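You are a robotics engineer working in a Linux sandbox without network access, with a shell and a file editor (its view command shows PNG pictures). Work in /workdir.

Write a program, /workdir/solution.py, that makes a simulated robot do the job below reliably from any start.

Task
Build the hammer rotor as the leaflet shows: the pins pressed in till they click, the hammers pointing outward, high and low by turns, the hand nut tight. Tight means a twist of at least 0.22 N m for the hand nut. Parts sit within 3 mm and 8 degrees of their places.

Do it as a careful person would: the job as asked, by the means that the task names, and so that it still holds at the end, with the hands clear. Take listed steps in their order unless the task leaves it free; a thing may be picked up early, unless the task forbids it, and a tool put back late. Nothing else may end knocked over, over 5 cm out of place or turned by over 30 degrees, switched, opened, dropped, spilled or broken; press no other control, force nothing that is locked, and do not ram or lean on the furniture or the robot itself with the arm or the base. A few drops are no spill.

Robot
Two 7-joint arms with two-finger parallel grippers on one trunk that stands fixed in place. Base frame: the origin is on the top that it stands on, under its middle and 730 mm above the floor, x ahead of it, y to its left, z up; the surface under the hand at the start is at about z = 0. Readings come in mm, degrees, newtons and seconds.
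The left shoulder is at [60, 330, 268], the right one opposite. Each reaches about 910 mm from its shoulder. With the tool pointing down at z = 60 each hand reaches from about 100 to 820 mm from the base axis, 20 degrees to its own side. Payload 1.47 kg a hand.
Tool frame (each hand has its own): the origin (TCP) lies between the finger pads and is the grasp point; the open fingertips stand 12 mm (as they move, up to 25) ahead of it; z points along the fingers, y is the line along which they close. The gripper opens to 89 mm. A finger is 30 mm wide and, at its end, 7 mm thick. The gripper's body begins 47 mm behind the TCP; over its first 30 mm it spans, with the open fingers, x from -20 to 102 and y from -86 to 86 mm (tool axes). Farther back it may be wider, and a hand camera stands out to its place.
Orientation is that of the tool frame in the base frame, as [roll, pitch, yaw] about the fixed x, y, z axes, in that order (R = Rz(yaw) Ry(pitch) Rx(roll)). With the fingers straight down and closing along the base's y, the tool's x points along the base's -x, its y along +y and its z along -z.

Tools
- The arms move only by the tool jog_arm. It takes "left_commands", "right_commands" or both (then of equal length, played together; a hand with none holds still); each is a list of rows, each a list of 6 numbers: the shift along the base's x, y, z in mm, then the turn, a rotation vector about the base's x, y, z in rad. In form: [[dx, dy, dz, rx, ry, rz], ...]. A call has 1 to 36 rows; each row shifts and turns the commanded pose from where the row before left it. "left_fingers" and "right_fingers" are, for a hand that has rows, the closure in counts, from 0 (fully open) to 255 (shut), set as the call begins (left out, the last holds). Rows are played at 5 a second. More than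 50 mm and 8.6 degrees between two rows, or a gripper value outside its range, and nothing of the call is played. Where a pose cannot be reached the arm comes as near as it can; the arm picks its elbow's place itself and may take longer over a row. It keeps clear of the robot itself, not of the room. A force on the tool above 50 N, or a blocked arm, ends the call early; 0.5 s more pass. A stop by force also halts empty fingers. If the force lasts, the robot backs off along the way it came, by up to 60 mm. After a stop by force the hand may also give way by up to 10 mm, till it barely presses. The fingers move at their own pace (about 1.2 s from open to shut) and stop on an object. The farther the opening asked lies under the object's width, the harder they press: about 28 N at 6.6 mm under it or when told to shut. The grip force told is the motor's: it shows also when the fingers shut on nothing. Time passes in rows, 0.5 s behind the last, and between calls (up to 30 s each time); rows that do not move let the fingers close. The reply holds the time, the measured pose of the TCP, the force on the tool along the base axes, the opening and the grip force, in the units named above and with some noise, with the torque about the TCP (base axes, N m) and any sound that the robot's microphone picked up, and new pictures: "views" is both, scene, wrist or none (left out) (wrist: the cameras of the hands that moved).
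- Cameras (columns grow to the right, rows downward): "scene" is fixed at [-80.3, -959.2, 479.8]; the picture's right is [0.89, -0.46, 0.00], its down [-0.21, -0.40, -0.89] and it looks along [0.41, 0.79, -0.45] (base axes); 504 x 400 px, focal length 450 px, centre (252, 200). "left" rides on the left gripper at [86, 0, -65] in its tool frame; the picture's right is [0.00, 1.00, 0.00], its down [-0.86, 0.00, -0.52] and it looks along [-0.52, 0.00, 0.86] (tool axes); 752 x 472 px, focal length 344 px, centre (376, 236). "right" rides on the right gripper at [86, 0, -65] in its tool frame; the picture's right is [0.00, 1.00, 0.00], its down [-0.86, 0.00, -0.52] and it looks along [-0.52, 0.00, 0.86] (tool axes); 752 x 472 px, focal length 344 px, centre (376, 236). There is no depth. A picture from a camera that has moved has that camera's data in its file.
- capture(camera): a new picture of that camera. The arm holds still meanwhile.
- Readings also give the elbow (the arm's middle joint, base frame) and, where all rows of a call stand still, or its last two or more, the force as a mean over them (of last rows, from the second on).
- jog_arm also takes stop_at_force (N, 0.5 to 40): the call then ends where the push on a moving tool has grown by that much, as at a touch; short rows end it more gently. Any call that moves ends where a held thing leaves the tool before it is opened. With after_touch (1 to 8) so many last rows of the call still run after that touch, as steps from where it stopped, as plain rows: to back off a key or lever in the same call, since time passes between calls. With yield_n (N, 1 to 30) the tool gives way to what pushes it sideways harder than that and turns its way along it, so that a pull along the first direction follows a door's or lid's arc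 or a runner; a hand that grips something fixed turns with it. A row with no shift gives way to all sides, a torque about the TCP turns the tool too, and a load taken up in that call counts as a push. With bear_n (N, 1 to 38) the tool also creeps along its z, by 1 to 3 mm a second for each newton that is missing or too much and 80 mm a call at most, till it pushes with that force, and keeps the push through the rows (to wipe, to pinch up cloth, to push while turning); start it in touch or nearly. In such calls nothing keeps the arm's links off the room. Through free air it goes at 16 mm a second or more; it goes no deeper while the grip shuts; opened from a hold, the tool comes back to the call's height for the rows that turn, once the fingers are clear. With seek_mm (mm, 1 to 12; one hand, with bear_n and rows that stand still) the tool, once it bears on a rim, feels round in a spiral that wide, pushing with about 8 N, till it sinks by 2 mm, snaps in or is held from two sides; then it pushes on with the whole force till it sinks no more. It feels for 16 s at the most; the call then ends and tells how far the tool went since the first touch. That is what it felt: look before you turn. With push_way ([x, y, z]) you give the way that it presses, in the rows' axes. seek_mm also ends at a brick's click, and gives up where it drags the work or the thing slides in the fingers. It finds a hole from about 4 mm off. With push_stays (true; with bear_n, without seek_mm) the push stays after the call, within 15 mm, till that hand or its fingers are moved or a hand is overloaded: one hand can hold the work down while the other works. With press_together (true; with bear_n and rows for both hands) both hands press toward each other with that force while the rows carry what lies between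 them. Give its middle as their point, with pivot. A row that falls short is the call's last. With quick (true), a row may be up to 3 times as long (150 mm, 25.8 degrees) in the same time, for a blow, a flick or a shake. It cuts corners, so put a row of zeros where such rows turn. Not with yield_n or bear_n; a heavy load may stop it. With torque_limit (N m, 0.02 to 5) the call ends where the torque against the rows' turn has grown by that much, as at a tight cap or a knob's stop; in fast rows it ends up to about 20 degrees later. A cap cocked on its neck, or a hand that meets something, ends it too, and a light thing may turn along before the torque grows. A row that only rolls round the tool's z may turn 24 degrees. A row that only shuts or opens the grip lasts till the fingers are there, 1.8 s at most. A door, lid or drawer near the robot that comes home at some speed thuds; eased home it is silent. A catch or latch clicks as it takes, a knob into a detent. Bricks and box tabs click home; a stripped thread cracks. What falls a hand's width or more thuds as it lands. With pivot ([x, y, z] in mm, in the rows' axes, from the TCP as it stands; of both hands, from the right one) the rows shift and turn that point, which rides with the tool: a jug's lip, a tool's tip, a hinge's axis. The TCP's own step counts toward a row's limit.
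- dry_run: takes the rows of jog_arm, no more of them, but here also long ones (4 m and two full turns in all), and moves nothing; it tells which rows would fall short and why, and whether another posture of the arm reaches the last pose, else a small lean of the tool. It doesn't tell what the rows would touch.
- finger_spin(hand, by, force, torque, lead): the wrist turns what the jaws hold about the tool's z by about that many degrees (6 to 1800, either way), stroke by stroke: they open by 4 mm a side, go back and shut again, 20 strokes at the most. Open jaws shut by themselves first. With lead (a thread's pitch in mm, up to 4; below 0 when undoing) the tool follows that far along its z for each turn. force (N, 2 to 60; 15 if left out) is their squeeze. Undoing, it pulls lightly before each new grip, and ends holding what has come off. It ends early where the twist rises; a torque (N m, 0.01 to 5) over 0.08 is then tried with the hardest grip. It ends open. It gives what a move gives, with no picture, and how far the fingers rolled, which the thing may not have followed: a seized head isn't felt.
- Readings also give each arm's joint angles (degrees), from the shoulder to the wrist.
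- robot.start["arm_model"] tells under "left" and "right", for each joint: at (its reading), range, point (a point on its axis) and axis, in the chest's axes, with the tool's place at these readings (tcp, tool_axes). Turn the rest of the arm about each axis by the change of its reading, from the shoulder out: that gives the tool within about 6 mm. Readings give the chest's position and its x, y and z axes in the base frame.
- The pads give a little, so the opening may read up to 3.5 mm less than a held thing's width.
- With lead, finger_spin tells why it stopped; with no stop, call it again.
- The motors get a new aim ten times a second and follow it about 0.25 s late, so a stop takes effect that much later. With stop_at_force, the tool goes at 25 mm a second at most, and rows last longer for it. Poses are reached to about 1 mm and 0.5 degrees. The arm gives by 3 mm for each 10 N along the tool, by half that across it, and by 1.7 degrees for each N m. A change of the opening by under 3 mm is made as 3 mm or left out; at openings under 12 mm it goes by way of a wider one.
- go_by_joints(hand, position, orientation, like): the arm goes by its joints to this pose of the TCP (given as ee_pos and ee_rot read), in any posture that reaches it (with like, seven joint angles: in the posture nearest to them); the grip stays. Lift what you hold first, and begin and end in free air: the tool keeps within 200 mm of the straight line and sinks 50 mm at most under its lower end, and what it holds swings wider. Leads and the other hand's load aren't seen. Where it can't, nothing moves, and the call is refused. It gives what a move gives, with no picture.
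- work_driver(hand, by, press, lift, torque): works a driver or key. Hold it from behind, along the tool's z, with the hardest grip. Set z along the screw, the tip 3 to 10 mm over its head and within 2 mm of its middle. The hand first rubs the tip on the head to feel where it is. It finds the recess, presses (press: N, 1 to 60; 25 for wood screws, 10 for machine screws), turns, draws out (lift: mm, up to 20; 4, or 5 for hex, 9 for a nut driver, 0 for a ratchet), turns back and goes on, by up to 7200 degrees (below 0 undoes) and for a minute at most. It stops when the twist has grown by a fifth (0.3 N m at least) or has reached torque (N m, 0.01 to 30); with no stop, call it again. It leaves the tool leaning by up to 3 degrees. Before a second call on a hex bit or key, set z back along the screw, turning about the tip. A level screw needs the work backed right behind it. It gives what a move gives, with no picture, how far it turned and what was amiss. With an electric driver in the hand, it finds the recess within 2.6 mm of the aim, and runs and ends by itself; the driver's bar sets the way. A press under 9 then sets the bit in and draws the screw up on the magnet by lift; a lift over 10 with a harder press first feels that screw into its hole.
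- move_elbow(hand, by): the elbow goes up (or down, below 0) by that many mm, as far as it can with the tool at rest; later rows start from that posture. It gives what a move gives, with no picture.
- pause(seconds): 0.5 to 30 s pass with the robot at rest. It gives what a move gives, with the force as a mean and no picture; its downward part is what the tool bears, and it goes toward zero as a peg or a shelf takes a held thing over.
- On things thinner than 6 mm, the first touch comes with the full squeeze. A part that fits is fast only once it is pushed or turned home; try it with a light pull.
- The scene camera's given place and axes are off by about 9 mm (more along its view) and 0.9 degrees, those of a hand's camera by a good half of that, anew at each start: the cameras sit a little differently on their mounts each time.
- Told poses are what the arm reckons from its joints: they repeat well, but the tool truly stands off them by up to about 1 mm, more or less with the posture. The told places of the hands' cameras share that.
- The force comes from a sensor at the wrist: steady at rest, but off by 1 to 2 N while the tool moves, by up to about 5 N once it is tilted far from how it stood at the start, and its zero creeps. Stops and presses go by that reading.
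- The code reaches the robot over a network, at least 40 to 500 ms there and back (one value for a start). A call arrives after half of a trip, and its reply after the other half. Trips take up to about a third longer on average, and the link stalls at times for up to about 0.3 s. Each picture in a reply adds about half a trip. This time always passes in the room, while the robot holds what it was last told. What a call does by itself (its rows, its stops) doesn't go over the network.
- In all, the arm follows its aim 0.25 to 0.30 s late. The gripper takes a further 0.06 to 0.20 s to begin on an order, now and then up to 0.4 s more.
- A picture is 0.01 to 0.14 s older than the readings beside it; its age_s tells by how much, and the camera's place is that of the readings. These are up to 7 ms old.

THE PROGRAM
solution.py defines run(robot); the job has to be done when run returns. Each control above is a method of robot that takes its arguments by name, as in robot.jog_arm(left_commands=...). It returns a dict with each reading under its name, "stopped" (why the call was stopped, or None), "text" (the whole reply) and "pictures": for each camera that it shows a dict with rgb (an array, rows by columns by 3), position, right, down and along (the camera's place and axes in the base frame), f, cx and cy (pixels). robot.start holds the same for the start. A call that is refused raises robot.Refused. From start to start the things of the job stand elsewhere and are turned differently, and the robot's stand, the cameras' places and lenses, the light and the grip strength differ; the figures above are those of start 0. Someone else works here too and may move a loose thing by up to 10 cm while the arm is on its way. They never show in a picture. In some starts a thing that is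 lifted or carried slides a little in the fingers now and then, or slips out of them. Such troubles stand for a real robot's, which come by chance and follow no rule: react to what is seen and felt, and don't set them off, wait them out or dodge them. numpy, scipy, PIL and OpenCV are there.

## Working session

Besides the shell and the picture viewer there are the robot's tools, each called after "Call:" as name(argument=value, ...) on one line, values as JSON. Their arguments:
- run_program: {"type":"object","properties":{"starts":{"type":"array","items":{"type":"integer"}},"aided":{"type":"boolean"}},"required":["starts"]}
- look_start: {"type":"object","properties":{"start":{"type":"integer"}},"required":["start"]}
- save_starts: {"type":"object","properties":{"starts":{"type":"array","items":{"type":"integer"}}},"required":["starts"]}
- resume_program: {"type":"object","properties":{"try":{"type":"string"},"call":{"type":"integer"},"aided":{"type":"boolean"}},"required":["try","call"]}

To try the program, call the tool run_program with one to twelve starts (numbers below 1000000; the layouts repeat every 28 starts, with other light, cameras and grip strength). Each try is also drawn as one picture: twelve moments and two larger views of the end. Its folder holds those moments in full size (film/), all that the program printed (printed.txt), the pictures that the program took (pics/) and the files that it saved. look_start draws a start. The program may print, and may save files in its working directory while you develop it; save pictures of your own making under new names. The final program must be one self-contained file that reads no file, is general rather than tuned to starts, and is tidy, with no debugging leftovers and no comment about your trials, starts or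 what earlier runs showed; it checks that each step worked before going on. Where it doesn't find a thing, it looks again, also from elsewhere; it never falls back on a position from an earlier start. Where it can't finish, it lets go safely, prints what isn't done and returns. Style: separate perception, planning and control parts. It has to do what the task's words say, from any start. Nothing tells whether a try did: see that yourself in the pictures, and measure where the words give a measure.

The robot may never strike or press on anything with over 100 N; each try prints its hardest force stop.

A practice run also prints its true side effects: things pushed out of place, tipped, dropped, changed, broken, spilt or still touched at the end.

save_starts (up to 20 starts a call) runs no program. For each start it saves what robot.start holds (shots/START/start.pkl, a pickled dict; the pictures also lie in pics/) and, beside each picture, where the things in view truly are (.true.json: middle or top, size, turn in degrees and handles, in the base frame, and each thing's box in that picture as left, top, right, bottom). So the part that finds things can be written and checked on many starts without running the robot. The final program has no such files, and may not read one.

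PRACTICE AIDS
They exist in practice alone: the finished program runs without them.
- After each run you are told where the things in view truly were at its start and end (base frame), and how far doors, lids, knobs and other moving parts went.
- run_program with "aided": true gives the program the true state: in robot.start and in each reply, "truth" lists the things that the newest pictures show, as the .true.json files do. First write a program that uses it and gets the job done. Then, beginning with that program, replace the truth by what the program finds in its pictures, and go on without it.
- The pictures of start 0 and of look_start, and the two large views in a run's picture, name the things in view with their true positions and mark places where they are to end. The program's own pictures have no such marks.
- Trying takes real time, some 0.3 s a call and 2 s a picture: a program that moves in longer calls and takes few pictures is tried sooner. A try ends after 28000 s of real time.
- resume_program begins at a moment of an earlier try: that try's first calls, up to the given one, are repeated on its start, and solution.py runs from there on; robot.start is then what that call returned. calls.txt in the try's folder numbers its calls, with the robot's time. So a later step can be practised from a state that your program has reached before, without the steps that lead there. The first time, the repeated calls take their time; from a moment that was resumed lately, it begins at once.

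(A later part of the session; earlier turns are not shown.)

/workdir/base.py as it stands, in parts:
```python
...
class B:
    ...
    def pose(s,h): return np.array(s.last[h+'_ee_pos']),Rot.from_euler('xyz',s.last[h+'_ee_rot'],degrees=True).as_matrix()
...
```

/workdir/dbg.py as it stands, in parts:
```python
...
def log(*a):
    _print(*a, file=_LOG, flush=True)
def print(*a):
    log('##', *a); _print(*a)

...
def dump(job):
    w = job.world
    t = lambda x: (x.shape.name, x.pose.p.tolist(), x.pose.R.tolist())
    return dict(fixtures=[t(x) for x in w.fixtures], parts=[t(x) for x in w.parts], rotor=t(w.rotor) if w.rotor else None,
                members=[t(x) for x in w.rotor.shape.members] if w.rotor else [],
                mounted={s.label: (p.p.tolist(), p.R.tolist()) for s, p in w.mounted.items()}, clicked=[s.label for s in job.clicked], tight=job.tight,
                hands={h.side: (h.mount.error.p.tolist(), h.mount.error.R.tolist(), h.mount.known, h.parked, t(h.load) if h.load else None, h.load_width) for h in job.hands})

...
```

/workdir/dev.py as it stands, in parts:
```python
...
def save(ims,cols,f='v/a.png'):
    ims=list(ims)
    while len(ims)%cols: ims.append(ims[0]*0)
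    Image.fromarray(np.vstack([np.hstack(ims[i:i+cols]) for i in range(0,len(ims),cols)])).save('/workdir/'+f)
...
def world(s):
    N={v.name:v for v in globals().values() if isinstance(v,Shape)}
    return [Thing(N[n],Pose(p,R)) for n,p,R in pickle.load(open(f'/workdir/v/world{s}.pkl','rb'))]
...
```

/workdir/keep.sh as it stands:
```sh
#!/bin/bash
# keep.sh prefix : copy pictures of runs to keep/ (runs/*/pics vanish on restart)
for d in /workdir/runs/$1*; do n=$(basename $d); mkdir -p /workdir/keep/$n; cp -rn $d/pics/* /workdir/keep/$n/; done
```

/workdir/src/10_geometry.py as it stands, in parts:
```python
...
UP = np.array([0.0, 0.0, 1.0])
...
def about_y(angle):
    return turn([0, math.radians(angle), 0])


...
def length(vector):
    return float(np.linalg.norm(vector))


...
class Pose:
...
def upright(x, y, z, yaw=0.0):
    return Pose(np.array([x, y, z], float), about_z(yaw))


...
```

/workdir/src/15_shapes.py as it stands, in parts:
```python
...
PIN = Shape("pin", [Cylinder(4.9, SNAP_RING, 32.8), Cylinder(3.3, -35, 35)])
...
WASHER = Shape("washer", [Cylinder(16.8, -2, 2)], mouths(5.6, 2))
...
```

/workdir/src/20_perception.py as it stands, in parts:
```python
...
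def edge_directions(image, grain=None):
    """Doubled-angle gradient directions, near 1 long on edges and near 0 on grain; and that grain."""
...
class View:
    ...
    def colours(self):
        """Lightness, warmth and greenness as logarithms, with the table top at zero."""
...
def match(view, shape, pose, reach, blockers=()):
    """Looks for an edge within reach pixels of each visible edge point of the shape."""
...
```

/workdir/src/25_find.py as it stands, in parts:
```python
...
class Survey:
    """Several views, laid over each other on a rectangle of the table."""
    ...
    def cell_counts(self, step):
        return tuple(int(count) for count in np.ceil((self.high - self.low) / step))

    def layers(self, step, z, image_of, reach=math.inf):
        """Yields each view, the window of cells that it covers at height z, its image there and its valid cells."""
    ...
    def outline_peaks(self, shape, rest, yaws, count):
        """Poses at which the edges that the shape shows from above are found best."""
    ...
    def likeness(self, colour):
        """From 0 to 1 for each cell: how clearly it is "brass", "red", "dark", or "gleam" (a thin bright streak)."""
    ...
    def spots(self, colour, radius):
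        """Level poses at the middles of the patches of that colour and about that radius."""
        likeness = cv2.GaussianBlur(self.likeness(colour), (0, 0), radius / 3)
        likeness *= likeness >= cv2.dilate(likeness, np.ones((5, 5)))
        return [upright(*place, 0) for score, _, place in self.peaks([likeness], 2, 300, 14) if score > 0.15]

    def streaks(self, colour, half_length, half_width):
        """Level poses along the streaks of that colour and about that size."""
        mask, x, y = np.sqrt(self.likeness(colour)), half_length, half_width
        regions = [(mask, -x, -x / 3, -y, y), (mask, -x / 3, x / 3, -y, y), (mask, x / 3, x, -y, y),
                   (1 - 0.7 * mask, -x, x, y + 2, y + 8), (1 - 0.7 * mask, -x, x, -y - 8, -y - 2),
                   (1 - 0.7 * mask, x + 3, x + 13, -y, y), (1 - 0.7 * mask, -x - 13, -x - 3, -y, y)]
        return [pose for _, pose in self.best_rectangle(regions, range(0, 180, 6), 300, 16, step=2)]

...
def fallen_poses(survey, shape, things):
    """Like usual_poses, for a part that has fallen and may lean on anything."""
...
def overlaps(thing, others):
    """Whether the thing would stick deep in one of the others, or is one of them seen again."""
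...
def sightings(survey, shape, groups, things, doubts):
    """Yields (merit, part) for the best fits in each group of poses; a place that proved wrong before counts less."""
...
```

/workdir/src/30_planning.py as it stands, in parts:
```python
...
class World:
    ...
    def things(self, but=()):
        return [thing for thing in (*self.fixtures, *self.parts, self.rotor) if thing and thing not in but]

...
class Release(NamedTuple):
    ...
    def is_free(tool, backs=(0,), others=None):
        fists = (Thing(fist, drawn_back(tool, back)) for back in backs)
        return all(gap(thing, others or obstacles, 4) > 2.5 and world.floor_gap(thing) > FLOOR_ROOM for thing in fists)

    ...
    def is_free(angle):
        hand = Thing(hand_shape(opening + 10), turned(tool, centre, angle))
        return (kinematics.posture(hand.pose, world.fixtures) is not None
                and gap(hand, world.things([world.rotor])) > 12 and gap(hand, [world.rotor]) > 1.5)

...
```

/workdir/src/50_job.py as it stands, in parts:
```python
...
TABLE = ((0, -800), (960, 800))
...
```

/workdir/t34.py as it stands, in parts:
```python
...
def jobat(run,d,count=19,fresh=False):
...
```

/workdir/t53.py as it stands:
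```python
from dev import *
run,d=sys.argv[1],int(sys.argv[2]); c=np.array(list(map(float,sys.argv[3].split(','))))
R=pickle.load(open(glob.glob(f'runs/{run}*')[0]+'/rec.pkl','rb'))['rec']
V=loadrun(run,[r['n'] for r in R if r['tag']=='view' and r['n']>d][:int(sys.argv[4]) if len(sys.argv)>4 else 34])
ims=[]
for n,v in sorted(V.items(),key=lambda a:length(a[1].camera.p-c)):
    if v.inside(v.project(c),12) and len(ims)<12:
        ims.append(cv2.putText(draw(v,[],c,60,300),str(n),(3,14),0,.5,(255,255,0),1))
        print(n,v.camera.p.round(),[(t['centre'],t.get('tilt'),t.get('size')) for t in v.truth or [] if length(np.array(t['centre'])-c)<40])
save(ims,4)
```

```bash
cd /workdir && cat src/50_job.py
```

```text
# ======================================================================================
# The job: looking round, and building the rotor step by step
# ======================================================================================

TABLE = ((0, -800), (960, 800))
ATTEMPTS = 8


class Lookout:
    """Keeps the world up to date by taking the hand cameras to where they see it."""

    def __init__(self, crew):
        self.crew, self.world = crew, crew.world

    def survey(self, second_look=False):
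        return [view for hand in sorted(self.crew.hands, key=lambda hand: hand.parked)
                for view in self.crew.look_from(hand, survey_poses(hand.kinematics, second_look))]

    def look_round(self, hand, point, distance=300, count=3, skew=0):
        return self.crew.look_from(hand, plan_views(self.world, hand.kinematics, point, distance, count, skew=skew))

    def calibrate(self, hand):
        """Finds the true mount of a hand camera from views of the bare hub."""
        rotor = self.world.rotor
        for _ in range(3):
            point = rotor.pose.p + 40 * UP
            views = self.look_round(hand, point, 350, 2, 25) + self.look_round(hand, point, 225, 3, -25)
            if len(views) >= 3 and (pose := calibrate(views, rotor.pose)):
                rotor.pose = pose
                return
            rotor.pose = find_hub(views[-2:]) or rotor.pose
        raise Mishap(f"the {hand.side} camera does not see the hub well")

    def get_bearings(self):
        world = self.world
        for hand in self.crew.hands:
            self.crew.unwind(hand)
        views = self.survey()
        if not (hub := find_hub(views) or find_hub(self.survey(second_look=True))):
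            raise Mishap("the rotor hub is not to be seen")
        world.rotor = Thing(world.rotor_shape(), hub)
        world.fixtures = world.body + find_fixtures(Survey(views, *TABLE))
        for hand in sorted(self.crew.hands, key=lambda hand: hand.parked):
            self.calibrate(hand)
        self.take_stock(views if length(world.rotor.pose.p - hub.p) < 30 else self.survey())

    def take_stock(self, views):
        """Finds everything in the views, and looks again from elsewhere if something is missing."""
        self.read_table(views)
        if any(map(self.world.missing, PART_COUNTS)):
            self.read_table(views + self.survey(second_look=True))

    def read_table(self, views):
        world = self.world
        survey = Survey(views, *TABLE)
        world.table = survey.table
        world.fixtures = max(world.body + find_fixtures(survey), world.fixtures, key=len)
        if (fit := find_rotor(survey, world.rotor)).quality > SEEN:
            world.rotor.pose = fit.pose
        known, world.parts = world.parts, []
        wanted = {shape: world.missing(shape) for shape in PART_COUNTS}
        world.parts = find_parts(survey, world.things(), wanted, known, world.doubts)

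    def rotor_is_there(self, views, blockers=()):
        """Corrects the rotor's pose from the views; False if they do not show it about there."""
        fit = track(views, self.world.rotor, blockers)
        if fit.quality > SEEN and fit.points > 100:
            self.world.rotor.pose = fit.pose
            return True
        return False

    def look_for_rotor(self, hand):
        """Finds the rotor, and how its hammers point, from several sides; returns those views."""
        rotor = self.world.rotor
        views = self.look_round(hand, rotor.pose.p + 40 * UP, 310)
        corners = rotor.pose.p[:2] - 200, rotor.pose.p[:2] + 200
        if not views or (fit := find_rotor(Survey(views, *corners), rotor)).quality < SEEN:
            raise Mishap("the rotor is not where it was")
        rotor.pose = fit.pose
        for seat in [seat for seat in self.world.mounted if seat.shape is HAMMER]:
            self.is_seated(views, seat)
        return views

    def is_seated(self, views, seat, least=SEEN):
        """Whether the views show a part on that seat; if so, it counts as part of the rotor from now on."""
        fit = find_seated(views, Thing(seat.shape, seat.pose), self.world.rotor_without(seat))
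        place = swung(seat.pose, wrap(fit.pose.yaw - seat.pose.yaw), 4) if seat.shape is HAMMER else seat.pose
        off = fit.pose.p - place.p
        if fit.quality < least or length(off[:2]) > 3 or not -3 < off[2] < 3.5 + NUT_TRAVEL * (seat.shape is NUT):
            return False
        self.world.mount(seat, {HAMMER: fit.pose, NUT: seat.pose.raised(off[2])}.get(seat.shape, seat.pose))
        return True

    def check_seat(self, hand, seat):
        """Makes sure, from where the hand is or else from all round, that a part sits on its seat."""
        views = [hand.look()]
        if not (self.rotor_is_there(views, [Thing(seat.shape, self.world.rotor.pose @ seat.pose)])
                and self.is_seated(views, seat) and seat not in self.world.askew()):
            if not self.is_seated(self.look_for_rotor(hand), seat):
                raise Mishap("it is not to be seen on its seat")


class Job:
    def __init__(self, robot):
        self.crew = Crew(robot)
        self.hands, self.world = self.crew.hands, self.crew.world
        self.lookout = Lookout(self.crew)
        self.seats = [seat for step in leaflet_steps() for seat in step]
        self.clicked = set()
        self.tight = False

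    def take(self, hand, part, grasp):
        """Picks up a part from over it; False if it has moved, so that the grasp must be planned anew."""
        fit = track([hand.look()], part, self.world.things([part]))
        tool = fit.pose @ part.pose.inverse() @ grasp.tool
        try:
            if fit.quality < SEEN:
                raise Mishap(f"the {part.shape.name} is not where it was")
            part.pose = fit.pose
            if length(tool.p - grasp.tool.p) > 3.5:
                return False
            reach_in(hand, tool)
            if part.shape is WASHER and self.world.floor_gap(Thing(hand_shape(grasp.width), tool.raised(-3))) < 0:
                if not hand.feel_to(tool.raised(-7), 3, 6):
                    hand.move(tool)
            close_on(hand, grasp.width)
        except Mishap:
            self.world.doubts.append(part.pose.p)
            self.world.failed_poses.append((hand, grasp.tool))
            hand.move(grasp.hover)
            raise
        self.world.parts.remove(part)
        place = hand.pose.into((tool @ grasp.inhand).p) * [1, 0, 1]
        hand.load, hand.load_width = Thing(part.shape, Pose(place, grasp.inhand.R)), grasp.width
        if not hand.move(hand.aim.raised(LIFT), 8) or not hand.load:
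            raise Mishap(f"the {part.shape.name} did not come up in the fingers")
        return True

    def set_down(self, hand, seat=None):
        """Puts the load on a free spot, upright if the grasp allows it, from where it can go on to the seat."""
        load = hand.load
        for tool in plan_set_down(self.world, self.hands, hand, seat):
            if self.crew.go(hand, tool.raised(LIFT), onward=[tool]):
                if load.shape is PIN and (tool @ load.pose).tilt < 45:
                    lower_onto(hand, tool, SOCKETS.top - BOARD_TOP, 6)
                else:
                    hand.feel_to(tool.raised(-4), 4, 12)
                release(hand, 40)
                self.world.parts.append(come_to_rest(self.world, load, tool))
                return
        raise Mishap(f"there is no room to set the {load.shape.name} down")

    def push_free(self, part):
        """Pushes a part that cannot be taken as it lies with the shut fingertips; False if no hand can."""
        for hand, start, end in itertools.islice(plan_push(self.world, self.hands, part), 8):
            if self.crew.go(hand, drawn_back(start), 0, [start, end]):
                if not hand.feel_to(start, 5):
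                    hand.feel_to(end, 5, 12)
                hand.move(drawn_back(hand.aim))
                self.world.doubts.append(part.pose.p)
                return True
        return False

    def swing_aside(self, part):
        """Swings a hammer away from a part that lies under or beside it; False if there is none to swing."""
        for seat in [seat for seat in self.world.mounted if seat.shape is HAMMER and seat not in self.world.askew(30)]:
            hammer = Thing(HAMMER, self.world.rotor.pose @ self.world.mounted[seat])
            away = -np.sign(hammer.pose.into(part.pose.p)[1])
            if gap(part, [hammer], 35) < 35 and any(self.swing_hammer(seat, away * angle) for angle in (75, 50)):
                return True
        return False

    def go_to_part(self, seat, parts):
        """Takes a hand over the handiest of the parts for a seat, or else over a part that is in the way of one.

        A part that has fallen at the rotor comes first, before it is walled in.
        Returns the hand, the part, the grasp, and whether that grasp takes the part straight to the seat; or None.
        """
        world = self.world
        in_the_way = sorted((other for other in world.parts if other not in parts and gap(other, parts, 40) < 40),
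                            key=lambda other: gap(other, parts, 40))
        at_rotor = [part for part in parts if length(part.pose.p - world.rotor.pose.p) < 115]
        for suits, part in dict.fromkeys([*itertools.product((True, False), at_rotor),
                                          *itertools.product((True, False), parts),
                                          *itertools.product((False,), in_the_way)]):
            plans = plan_fetch(world, self.hands, part, seat) if suits else plan_restage(world, self.hands, part)
            for hand, grasp in plans:
                if self.crew.go(hand, grasp.hover, grasp.opening, grasp.in_and_out):
                    return hand, part, grasp, suits
                world.failed_poses.append((hand, grasp.tool))
        world.failed_poses.clear()
        return None

    def fetch(self, seat):
        """Returns a hand that holds a part for the seat; a part that lies badly is first set down better."""
        world = self.world
        for _ in range(7):
            parts = sorted(world.loose(seat.shape),
                           key=lambda part: part.pose.tilt + length(part.pose.p - world.rotor.pose.p) / 100)
            if plan := self.go_to_part(seat, parts):
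                hand, part, grasp, suits = plan
                if self.take(hand, part, grasp):
                    if suits:
                        return hand
                    self.set_down(hand, seat if part in parts else None)
            elif not any(map(self.swing_aside, parts)):
                if any(map(self.push_free, parts)):
                    raise Mishap(f"a {seat.shape.name} had to be pushed into the open")
                world.doubts += [part.pose.p for part in parts]
                raise Mishap(f"no {seat.shape.name} {'can be reached' if parts else 'is to be seen'}")
        raise Mishap(f"no {seat.shape.name} could be taken the right way up")

    def line_up(self, hand, seat):
        """Brings the load over its seat by sight; returns the tool pose that seats it, and the lean of its pin."""
        world = self.world
        for _ in range(4):
            load = hand.load
            spin = load and choose_spin(world, hand, seat, load.pose, hand.angles[6])
            planned = spin is not None and tool_at_seat(world, seat, spin, load.pose)
            if not planned or not self.crew.go(hand, over_seat(planned, seat), onward=[planned]):
                raise Mishap("the hand cannot bring it to its seat")
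            view = hand.look()
            fit = find_load(view, load, [world.rotor])
            if not hand.load or fit.quality < SEEN:
                raise Mishap("it does not lie in the fingers as it did")
            load.pose = fit.pose
            if not self.lookout.rotor_is_there([view], hand.held()):
                self.lookout.look_for_rotor(hand)
            elif length(((tool := tool_at_seat(world, seat, spin, load.pose)).p - planned.p)[:2]) < 3:
                return tool, pin_lean(view, world.rotor, *hand.held())
        raise Mishap("the part and its seat do not stay in line")

    def put_on(self, hand, seat):
        """Lowers the load onto its seat and lets go of it there."""
        rest, enough = {NUT: (NUT_TRAVEL, 1.6), PIN: (4, 4)}.get(seat.shape, (0, 6))
        for _ in range(3):
            tool, lean = self.line_up(hand, seat)
            if lower_onto(hand, tool.raised(rest), entry_height(seat) - rest, enough, lean) or not hand.load:
                break
            self.world.failed_poses.append((hand, tool))
            hand.feel_to(hand.aim.at_height(over_seat(tool, seat).p[2]), 12, 25)
        else:
            raise Mishap("it does not go onto its seat")
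        if hand.load and seat.shape is PIN:
            self.press_pin(hand, seat, (9, 12, 15))
        if hand.load and seat.shape is NUT:
            self.start_thread(hand)
        release(hand, max(140 - hand.pose.p[2], 35))

    def press_pin(self, hand, seat, forces):
        """Presses on the pin that the hand holds or touches, until it clicks."""
        centre = hand.held()[0].pose.p if hand.load else hand.aim.p
        ends = [free_turn(self.world, hand.kinematics, hand.aim.raised(3), hand.opening, centre, most)
                for most in (20, -20)]
        twist_in(hand, centre, ends, forces)
        if hand.heard_click:
            self.clicked.add(seat)

    def start_thread(self, hand):
        """Turns the held nut about the shaft as far as the wrist allows, so that its thread catches."""
        centre = self.world.rotor.pose.p
        end = free_turn(self.world, hand.kinematics, hand.aim, hand.opening, centre, -200)
        hand.play([turned(hand.aim, centre, angle).raised(NUT_PITCH * angle / 360)
                   for angle in np.linspace(0, end, int(-end / 8) + 2)], torque_limit=0.15)

    def fill(self, seat):
        if seat not in self.world.mounted:
            self.point_hammers()
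            hand = self.fetch(seat)
            self.put_on(hand, seat)
            self.lookout.check_seat(hand, seat)
        if seat.shape is PIN and seat not in self.clicked:
            self.press_home(seat)

    def press_home(self, seat):
        """Presses with the shut fingertips on a pin that stands in its hole but has not clicked."""
        top = self.world.rotor.pose.out(seat.pose.p + PIN.top * UP)
        for hand, turned_by in itertools.product(self.crew.nearest_first(top), (0, 60, -60, 120, -120)):
            tool = Pose(top + fingertip(0) * UP, about_z(hand.kinematics.bearing(top) + 180 + turned_by) @ FINGERS_DOWN)
            has_room = gap(Thing(hand_shape(0), tool), self.world.fixtures) > 15
            if has_room and self.crew.go(hand, tool.raised(50), 0, [tool]):
                before, hand.heard_click = self.world.rotor.pose, False
                if not self.lookout.rotor_is_there([hand.look()]):
                    raise Mishap("the rotor is not where it was")
                tool = self.world.rotor.pose @ before.inverse() @ tool
                if hand.feel_to(tool.raised(-5), 6) and hand.above(tool) > -2:
                    self.press_pin(hand, seat, (18, 28, 36))
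                hand.move(tool.raised(50))
                break
        if seat not in self.clicked:
            raise Mishap("it does not click home")

    def point_hammers(self):
        """Swings each hammer that has turned on its pin outward again."""
        for _ in range(8):
            if not any(map(self.swing_hammer, self.world.askew())):
                break

    def swing_hammer(self, seat, goal=0.0):
        """Guides a hammer between the fingers to an angle off outward, and looks; False if no hand gets there."""
        width = GRIPS[HAMMER][0]
        for hand in self.crew.nearest_first(self.world.rotor.pose.p):
            arc = plan_swing(self.world, hand.kinematics, seat, goal)
            if arc and self.crew.go(hand, arc[0].at_height(150), width + 14, [arc[0], arc[-1]]):
                if not hand.feel_to(arc[0], 5, 25):
                    hand.set_opening(width + 2)
                    hand.play(arc[1:], stop_at_force=8)
                    hand.set_opening(width + 14)
                hand.move(hand.aim.at_height(150))
                self.lookout.look_for_rotor(hand)
                return True
        return False

    def tighten(self, seat):
        """Screws the nut down until it withstands the twist, and looks whether it lies on the washer."""
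        world = self.world
        for hand in self.crew.nearest_first(world.rotor.pose.p):
            tool, stroke = plan_stroke(world, hand.kinematics, world.rotor.pose @ world.mounted[seat])
            onward = [screwed(tool, angle) for angle in np.linspace(0, stroke, 4)]
            if stroke >= 70 and self.crew.go(hand, tool.raised(35), GRIPS[NUT][0] + 14, onward):
                break
        else:
            raise Mishap("no hand can turn it")
        before = world.rotor.pose
        if not self.lookout.rotor_is_there([hand.look()]):
            raise Mishap("the rotor is not where it was")
        tool = tool.shifted(world.rotor.pose.p - before.p)
        reach_in(hand, tool)
        twist = screw_down(hand, stroke, world.mounted[seat].p[2] - seat.pose.p[2] + 3)
        hand.move(hand.aim.raised(35))
        world.mount(seat, seat.pose)
        views = self.lookout.look_for_rotor(hand)
        if not self.lookout.is_seated(views, seat) or world.mounted[seat].p[2] > seat.pose.p[2] + 2.5:
            raise Mishap("it does not lie on the washer")
        if twist < TIGHT:
            raise Mishap(f"it withstood only {twist:.2f} N m")
        self.tight = True
        print(f"The hand nut withstood {twist:.2f} N m.")

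    def finish(self, seat):
        if not self.tight:
            self.tighten(seat)
        else:
            self.lookout.look_for_rotor(self.crew.nearest_first(self.world.rotor.pose.p)[0])
        self.point_hammers()
        if self.world.askew(7.5):
            raise Mishap("a hammer does not point outward")

    def recover(self, seat):
        """Frees the hands and looks at everything afresh, closely where the trouble was."""
        hand = min(self.hands, key=lambda hand: hand.parked)
        place = (hand.pose @ upright(0, 0, fingertip(hand.opening))).at_height(20).p
        back_off(hand)
        if hand.load:
            self.set_down(hand, seat if hand.holds(seat.shape) else None)
        views = self.lookout.look_round(hand, place)
        if (seat not in self.world.mounted and length((place - self.world.rotor.pose.out(seat.pose.p))[:2]) < 30
                and self.lookout.rotor_is_there(views) and self.lookout.is_seated(views, seat, CLEARLY_SEEN)):
            return
        with suppress(Mishap):
            views += self.lookout.look_for_rotor(hand)
        self.lookout.take_stock(views + self.lookout.survey())

    def persist(self, label, step, seat=None):
        """Does a step, and after a mishap tries it again; the work at a seat from a fresh look at things."""
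        for attempt in range(ATTEMPTS):
            try:
                if attempt and seat:
                    self.recover(seat)
                return step(seat) if seat else step()
            except Mishap as mishap:
                print(f"{label}: {mishap}")
        raise Mishap(f"Gave up at: {label}")

    def build(self):
        self.persist("first look", self.lookout.get_bearings)
        for seat in self.seats:
            self.persist(seat.label, self.fill, seat)
        self.persist("tightening the hand nut", self.finish, self.seats[-1])

    def clear_hands(self):
        """Lets go of anything held where it cannot fall, and takes the arms out of the way."""
        for hand in self.hands:
            with suppress(Mishap):
                back_off(hand)
                if hand.load:
                    self.set_down(hand)
            with suppress(Mishap):
                if hand.load:
                    hand.feel_to(hand.aim.at_height(0), 4, 25)
                    release(hand, 40)
                self.crew.park(hand)

    def undone(self):
        return ([f"{seat.label} is not on the rotor" for seat in self.seats if seat not in self.world.mounted]
                + [f"{seat.label} has not clicked" for seat in self.world.mounted
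                   if seat.shape is PIN and seat not in self.clicked]
                + [f"{seat.label} does not point outward" for seat in self.world.askew(7.5)]
                + ["the hand nut is not tight"] * (not self.tight))


def run(robot):
    job = Job(robot)
    try:
        job.build()
        print("The rotor is built.")
    except Mishap as mishap:
        print(mishap, *job.undone(), sep="\nNot done: ")
    finally:
        job.clear_hands()
```

```bash
cd /workdir && cat > t54.py <<'E'
from t34 import *
run,d,cnt=sys.argv[1],int(sys.argv[2]),int(sys.argv[3]); c=np.array(list(map(float,sys.argv[4].split(','))))
job=jobat(run,d,cnt,fresh=True); S=Survey(job.V,*TABLE); things=job.world.things()
def rank(name,spots):
    f=[s for s in spots if is_free(S,s.p,things)]
    print(name,len(f),[(k,s.p[:2]) for k,s in enumerate(f) if length((s.p-c)[:2])<16][:3])
rank('gleam spots',S.spots('gleam',6)); rank('dark spots',S.spots('dark',10)); rank('gleam streak',S.streaks('gleam',12,2)); rank('dark streak',S.streaks('dark',15,3))
for z in (0,17,30):
    rank('flat %d'%z,S.outline_peaks(WASHER,upright(0,0,z),[0],40))
rank('rim',S.outline_peaks(WASHER,Pose(17*UP,about_y(90)),range(0,180,10),100))
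pickle.dump(0,open('/dev/null','wb'))
col=np.nan_to_num(S.colours[...,0]); 
tot=np.zeros(S.cell_counts(2),np.float32); n=tot+0.5
for view,window,image,valid in S.layers(2,17,lambda v:v.tones,480):
    e=np.linalg.norm(edge_directions(image,view.grain)[0],axis=2); tot[window]+=e*valid; n[window]+=valid
m=tot/n
Image.fromarray(np.vstack([np.clip(160+100*col,0,255),np.clip(400*m,0,255)]).astype('uint8')).resize((1200,1440)).save('v/a.png')
E
python3 t54.py 035_start329 844 22 463,15,17; sed -n '/^def edge_directions/,/^class View/p;/^def slide/,/^def best_slide/p' src/20_perception.py
```

```text
t 18
missing {'washer': 1}
gleam spots 21 []
dark spots 9 []
gleam streak 29 []
dark streak 74 [(14, array([464.,  16.]))]
flat 0 11 [(9, array([461.25,  12.5 ]))]
flat 17 5 []
flat 30 2 []
rim 42 []
def edge_directions(image, grain=None):
    """Doubled-angle gradient directions, near 1 long on edges and near 0 on grain; and that grain."""
    gx = cv2.Sobel(image, cv2.CV_32F, 1, 0, scale=1 / 8 / TONE_UNIT)
    gy = cv2.Sobel(image, cv2.CV_32F, 0, 1, scale=1 / 8 / TONE_UNIT)
    xx, yy, xy = (cv2.transform(a * b, np.ones((1, 3))) for a, b in ((gx, gx), (gy, gy), (gx, gy)))
    grain = grain or max(math.sqrt(np.percentile((xx + yy)[::3, ::3], 35)), 0.004)
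    norm = xx + yy + (2.5 * grain) ** 2
    return cv2.merge([(xx - yy) / norm, 2 * xy / norm]), grain


class Mount:
    """How a hand camera truly differs from its told place: a shift and a turn in its own axes."""

    def __init__(self):
        self.error = upright(0, 0, 0)
        self.known = False


class View:
def slide(views, shape, pose, shifts, blockers=()):
    """Tries the shape at each of the shifts; returns the best score and its pose."""
    total, count = np.zeros(len(shifts)), 0
    for view in views:
        local, _, normals = view.outline(shape, pose, blockers)
        thin = len(local) // 120 + 1
        if len(local) >= 6:
            pixels = view.project(pose.out(local[::thin]) + shifts[:, None])
            total += (agreement(view, pixels, normals[::thin]) * view.inside(pixels)).sum(1)
            count += pixels.shape[1]
    best = total.argmax()
    return total[best] / (count + 10), pose.shifted(shifts[best])


def best_slide(views, shape, poses, shifts, blockers=()):
```

View /workdir/v/a.png

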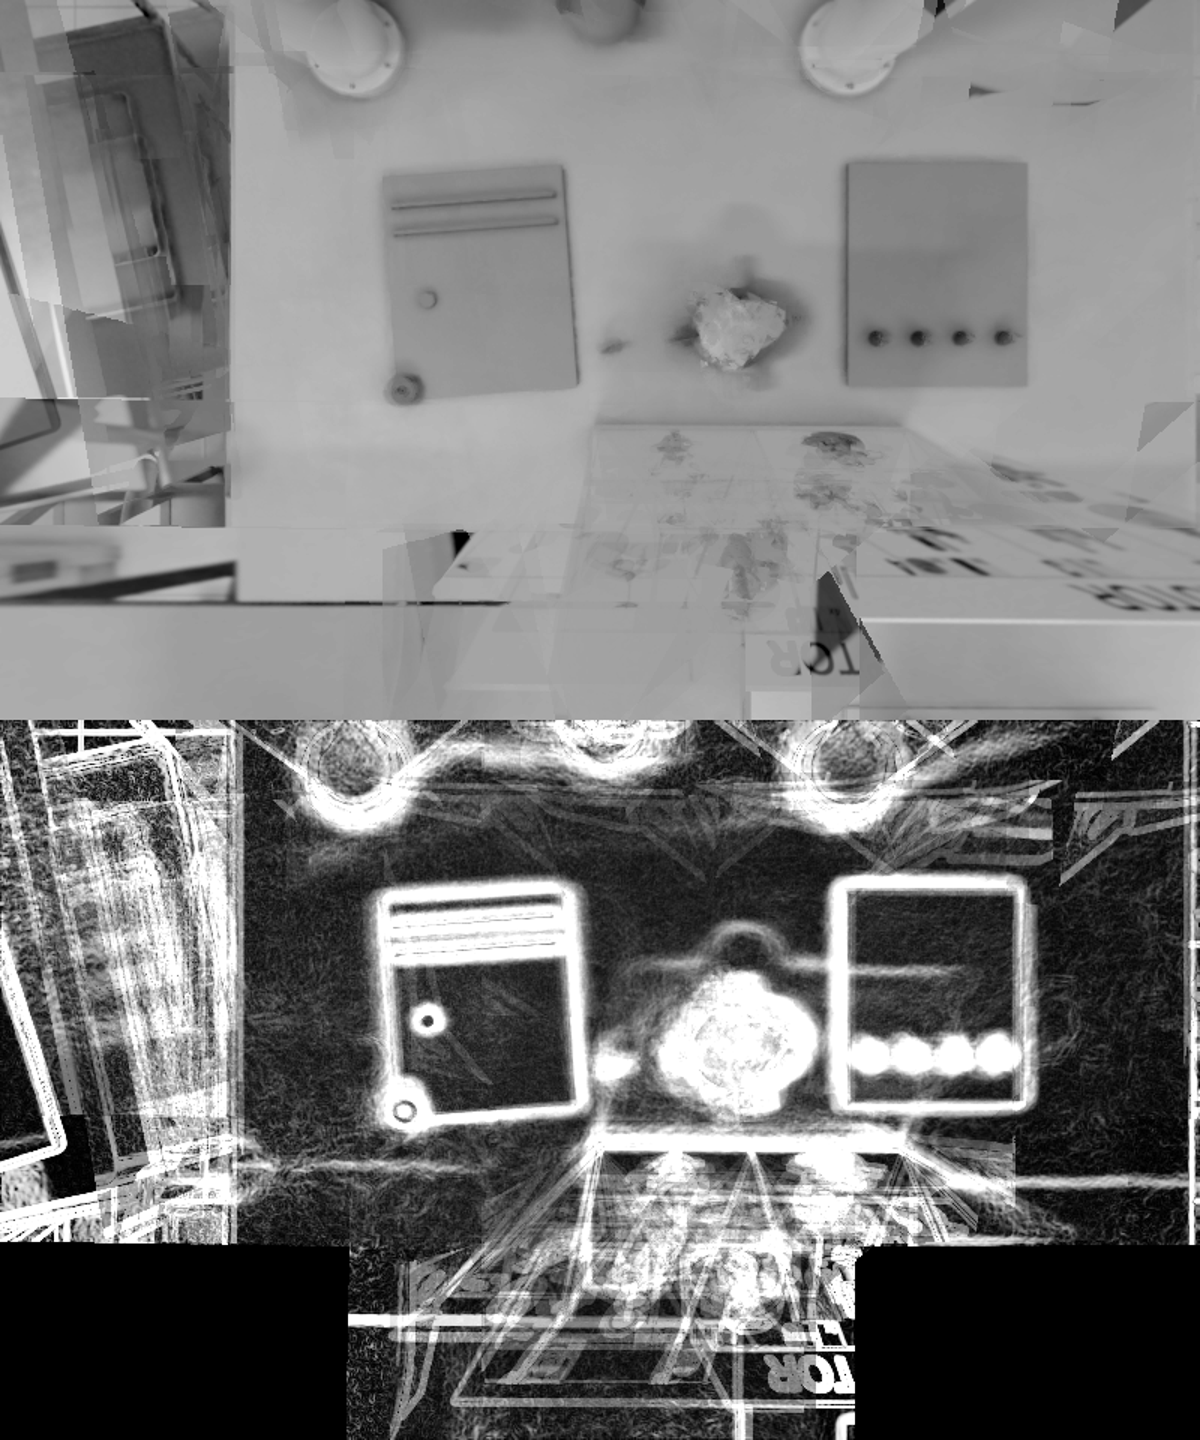

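```bash
cd /workdir && ./lg 035_start325 | grep -E "^(##|==| +# (plan|no plan))" | sed -n 1,45p | cut -c1-170; ./lg 032_start304 | grep -E "^(##|==| +# (plan|no plan))" | grep -B3 -A3 -m3 "washer" | cut -c1-170
```

```text
== mark 88 done first look wall209
  # plan pin 1 left [415. 137.  43.] T0 direct lean0 [ 0.    0.   32.04] cost0.0
== mark 98 holding pin 1 wall240
## dropped pin 1 12 16 [422.  13. 189.] rotor [419. -52.   0.]
## pin 1: injected
== mark 101 recover wall246
  # plan pin 1 right [423.  24.  35.] T0 direct lean0 [ 0.    0.   32.04] cost0.0
== mark 182 holding pin 1 wall404
== mark 193 done pin 1 wall437
  # plan pin 2 left [415. 193.  43.] T0 direct lean0 [ 0.    0.   32.04] cost0.0
== mark 201 holding pin 2 wall453
== mark 211 done pin 2 wall487
  # plan pin 3 left [415. 249.  43.] T0 direct lean0 [ 0.    0.   32.04] cost0.0
== mark 217 holding pin 3 wall500
## dropped pin 3 1 13 [415. 249. 160.] rotor [419. -51.   0.]
## pin 3: injected
== mark 220 recover wall503
  # plan pin 3 left [414. 305.  43.] T0 direct lean0 [ 0.    0.   32.04] cost0.0
== mark 346 holding pin 3 wall785
== mark 355 done pin 3 wall808
  # no plan pin 4
## pin 4: no pin is to be seen
== mark 355 recover wall808
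  # no plan pin 4
## pin 4: no pin is to be seen
== mark 477 recover wall1110
  # no plan pin 4
## pin 4: no pin is to be seen
== mark 598 recover wall1478
  # no plan pin 4
## pin 4: no pin is to be seen
== mark 719 recover wall1833
  # no plan pin 4
## pin 4: no pin is to be seen
== mark 840 recover wall2170
  # no plan pin 4
## pin 4: no pin is to be seen
== mark 961 recover wall2507
  # plan pin 4 right [ 240. -308.   26.] T60 direct lean25 [11.11  0.   19.22] cost13.0
## pin 4: the fingers closed to 0 mm instead of 10 mm
== mark 1038 recover wall2708
  # plan pin 4 left [472. 254.  13.] T90 RESTAGE lean4 [-1.57  0.   22.89] cost10.5
== mark 1120 set down wall2900
  # plan pin 4 left [560. 330.   5.] T90 direct lean40 [ 3.41  0.   36.34] cost16.8
== mark 1126 holding pin 4 wall2913
  # plan rotor disc right [ 400. -415.   20.] T0 direct lean0 [ 0.    0.   24.45] cost0.0
== mark 409 holding rotor disc wall881
== mark 418 done rotor disc wall905
  # plan washer right [ 365. -530.   18.] T0 direct lean0 [ 0.   0.  22.6] cost0.0
## washer: the fingers closed to 4 mm instead of 34 mm
== mark 425 recover wall915
  # plan washer left [449. 121.  10.] T0 direct lean0 [ 0.   0.  23.9] cost3.9
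## washer: the washer is not where it was
== mark 501 recover wall1028
  # plan washer right [ 368. -524.   10.] T0 direct lean0 [ 0.   0.  23.9] cost3.9
```

```bash
cd /workdir && python3 t53.py 035_start325 355 472,254,13 | head -3;  ./lg 032_start304 | grep -E "^(##|==| +# (plan|no plan))" | grep -A30 "mark 501" | cut -c1-170
```

```text
387 [498. 259. 443.] []
393 [576. 134. 444.] []
384 [328. 329. 443.] []
== mark 501 recover wall1028
  # plan washer right [ 368. -524.   10.] T0 direct lean0 [ 0.   0.  23.9] cost3.9
## washer: the washer is not where it was
== mark 629 recover wall1236
  # no plan washer
## washer: no washer is to be seen
== mark 753 recover wall1432
  # no plan washer
## washer: no washer is to be seen
== mark 874 recover wall1638
  # no plan washer
## washer: no washer is to be seen
== mark 995 recover wall1835
  # plan washer right [ 368. -524.   10.] T0 direct lean0 [ 0.   0.  23.9] cost3.9
## washer: the fingers closed to 22 mm instead of 34 mm
== mark 1124 recover wall2061
  # plan washer right [ 353. -533.   14.] T13 direct lean13 [-4.  -0.  22.6] cost3.2
== mark 1205 holding washer wall2181
== mark 1214 done washer wall2209
  # plan hand nut right [ 518. -571.   11.] T24 direct lean24 [ 0.  0. 21.] cost0.0
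== mark 1220 holding hand nut wall2219
== mark 1230 done hand nut wall2269
## The hand nut withstood 0.41 N m.
== mark 1283 done tightening the hand nut wall2589
## built
== mark 1285 end wall2595
```

View /workdir/v/a.png

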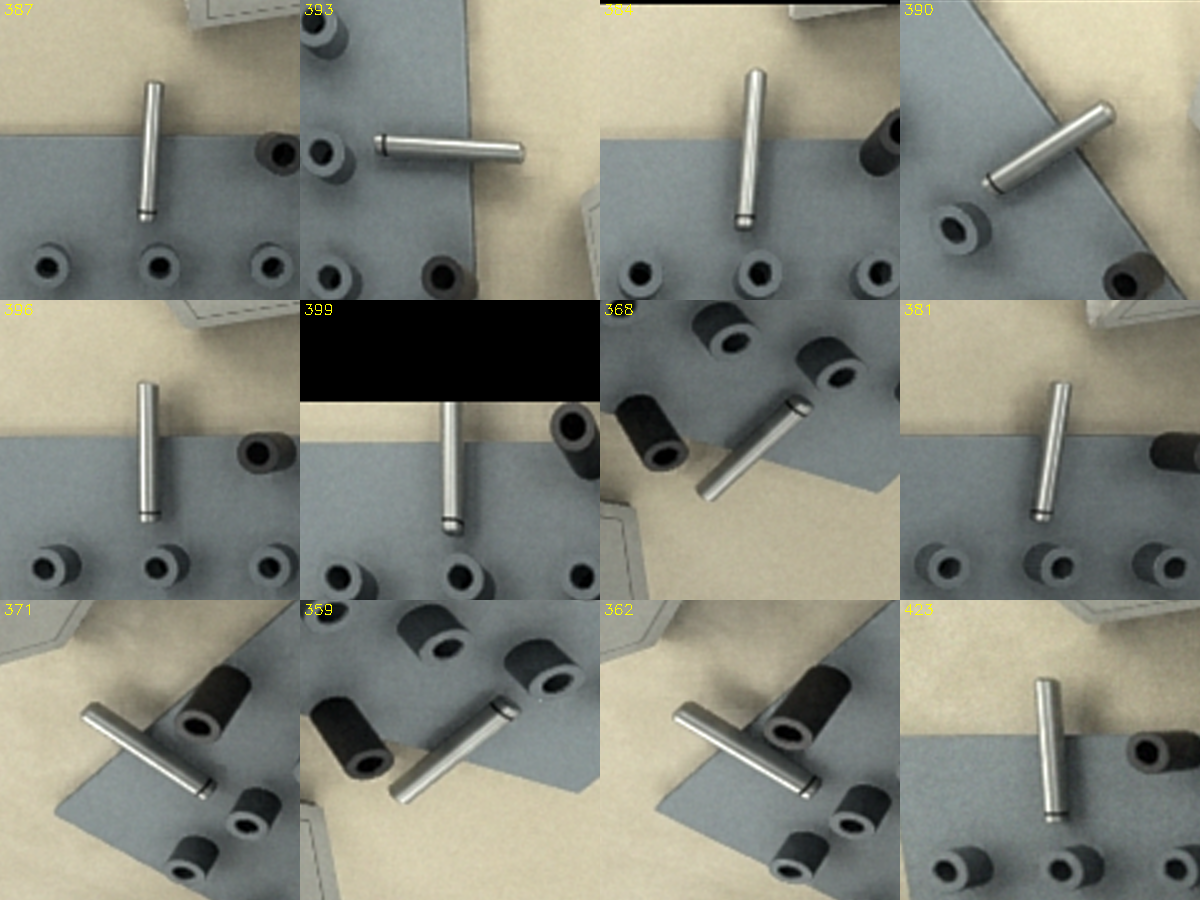

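```bash
cd /workdir && cat > t55.py <<'E'
from t34 import *
run,d,cnt=sys.argv[1],int(sys.argv[2]),int(sys.argv[3]); c=np.array(list(map(float,sys.argv[4].split(','))))
job=jobat(run,d,cnt,fresh=True); S=Survey(job.V,*TABLE); things=job.world.things()
def rank(name,spots):
    f=[s for s in spots if is_free(S,s.p,things)]
    print(name,len(f),[(k,s.p[:2],s.yaw) for k,s in enumerate(f) if length((s.p-c)[:2])<30][:3]); return f
f=rank('gleam streak',S.streaks('gleam',32,2.5)); print([s.p[:2] for s in f[:8]])
for z in (5,13): rank('outline',S.outline_peaks(PIN,Pose(z*UP,about_y(90)),range(0,180,5),100))
for poses in fallen_poses(S,PIN,things):
    if length((poses[0].p-c)[:2])<30:
        print(poses[0].p,poses[0].yaw,len(poses),[(round(m,2),t.pose.p,round(t.pose.tilt),overlaps(t,things)) for m,t in sightings(S,PIN,[poses],things,[])])
Image.fromarray(np.vstack([np.clip(160+100*np.nan_to_num(S.colours[...,0]),0,255),np.clip(255*S.likeness('gleam'),0,255)]).astype('uint8')).resize((1000,1200)).save('v/a.png')
E
python3 t55.py 035_start325 355 22 472,254,13
```

```text
t 58
missing {'pin': 1}
gleam streak 30 []
[array([ 274., -246.]), array([ 270., -312.]), array([ 272., -262.]), array([ 236., -300.]), array([ 268., -368.]), array([430., 106.]), array([ 236., -260.]), array([402., -10.])]
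outline 85 [(30, array([470.  , 258.75]), 0.0)]
outline 88 [(2, array([470., 255.]), 175.0), (57, array([490. , 252.5]), 175.0), (66, array([450., 260.]), 170.0)]
```

View /workdir/v/a.png

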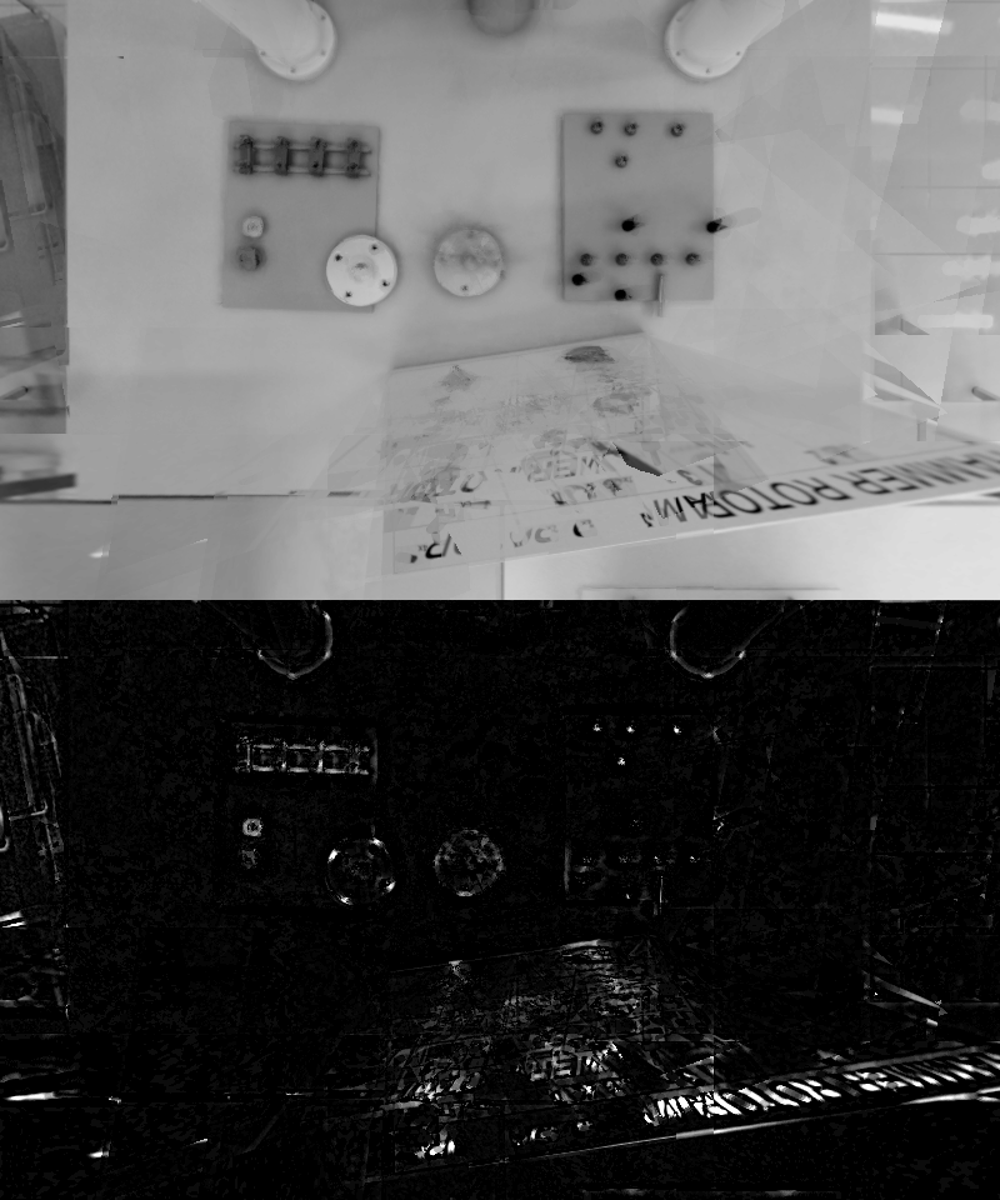

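```bash
cd /workdir && df -h . | tail -1; du -sh keep; ./keep.sh 035_; du -sh keep; cat > drops.py <<'E'
import re,glob,os,sys
# (run, recover call, shape, place, tilt) of fallen parts that were then taken successfully
def drops(prefixes=('027','028','029','032','034','035')):
    out=[]
    for D in sorted(d for p in prefixes for d in glob.glob(f'/workdir/runs/{p}_*')):
        n=os.path.basename(D)
        if not os.path.exists(D+'/log.txt') or not glob.glob(f'/workdir/keep/{n}/*.png'): continue
        L=[l for l in open(D+'/log.txt') if re.match(r'(##|==| +# plan)',l)]
        rec=None; seen=set(); prev=''
        for i,l in enumerate(L):
            if m:=re.match(r'== mark (\d+) recover',l): rec=int(m[1])
            if m:=re.match(r' +# plan (.*?) (left|right) \[(.*?)\] T(\d+)',l):
                ok=i+1<len(L) and re.match(r'== mark \d+ (holding|set down)',L[i+1])
                if ok and rec and 'set down' not in prev and (m[1].startswith('pin') and float(m[3].split()[2])!=43 or m[1]=='washer' and 'recover' in prev):
                    out.append((n,rec,m[1],[float(x) for x in m[3].split()],int(m[4])))
            prev=l
    return out
if __name__=='__main__':
    for d in drops(): print(d)
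E
python3 drops.py
```

```text
/dev/vda        252G  9.3G   72G  12% /
2.0G	keep
2.8G	keep
('032_start300', 896, 'pin 4', [248.0, -469.0, 19.0], 0)
('032_start300', 998, 'pin 4', [152.0, 14.0, 5.0], 90)
('032_start304', 1124, 'washer', [353.0, -533.0, 14.0], 13)
('035_start324', 98, 'pin 1', [430.0, -227.0, 5.0], 90)
('035_start325', 101, 'pin 1', [423.0, 24.0, 35.0], 0)
('035_start325', 1038, 'pin 4', [472.0, 254.0, 13.0], 90)
('035_start325', 1580, 'washer', [373.0, -364.0, 10.0], 0)
('035_start326', 116, 'pin 4', [409.0, 200.0, 13.0], 90)
('035_start326', 229, 'pin 4', [411.0, 198.0, 13.0], 90)
('035_start326', 983, 'washer', [365.0, -419.0, 17.0], 0)
('035_start327', 182, 'pin 3', [403.0, 79.0, 4.0], 90)
('035_start327', 182, 'pin 4', [343.0, 240.0, 13.0], 90)
('035_start327', 891, 'washer', [343.0, -424.0, 17.0], 0)
('035_start328', 181, 'pin 4', [403.0, 51.0, 9.0], 81)
('035_start328', 181, 'pin 4', [496.0, 11.0, 5.0], 90)
('035_start328', 753, 'washer', [407.0, -353.0, 10.0], 0)
('035_start330', 101, 'pin 4', [443.0, 90.0, 5.0], 90)
('035_start330', 245, 'pin 4', [534.0, -94.0, 5.0], 90)
('035_start330', 360, 'pin 4', [536.0, 10.0, 5.0], 90)
('035_start331', 192, 'pin 4', [493.0, -14.0, 5.0], 90)
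('035_start331', 650, 'washer', [390.0, -268.0, 2.0], 0)
('035_start333', 98, 'pin 1', [438.0, 127.0, 5.0], 90)
('035_start333', 884, 'washer', [843.0, 1.0, 16.0], 0)
('035_start334', 294, 'pin 3', [315.0, -40.0, 5.0], 90)
('035_start334', 294, 'pin 4', [440.0, 105.0, 13.0], 90)
('035_start335', 834, 'washer', [399.0, -233.0, 2.0], 0)
```

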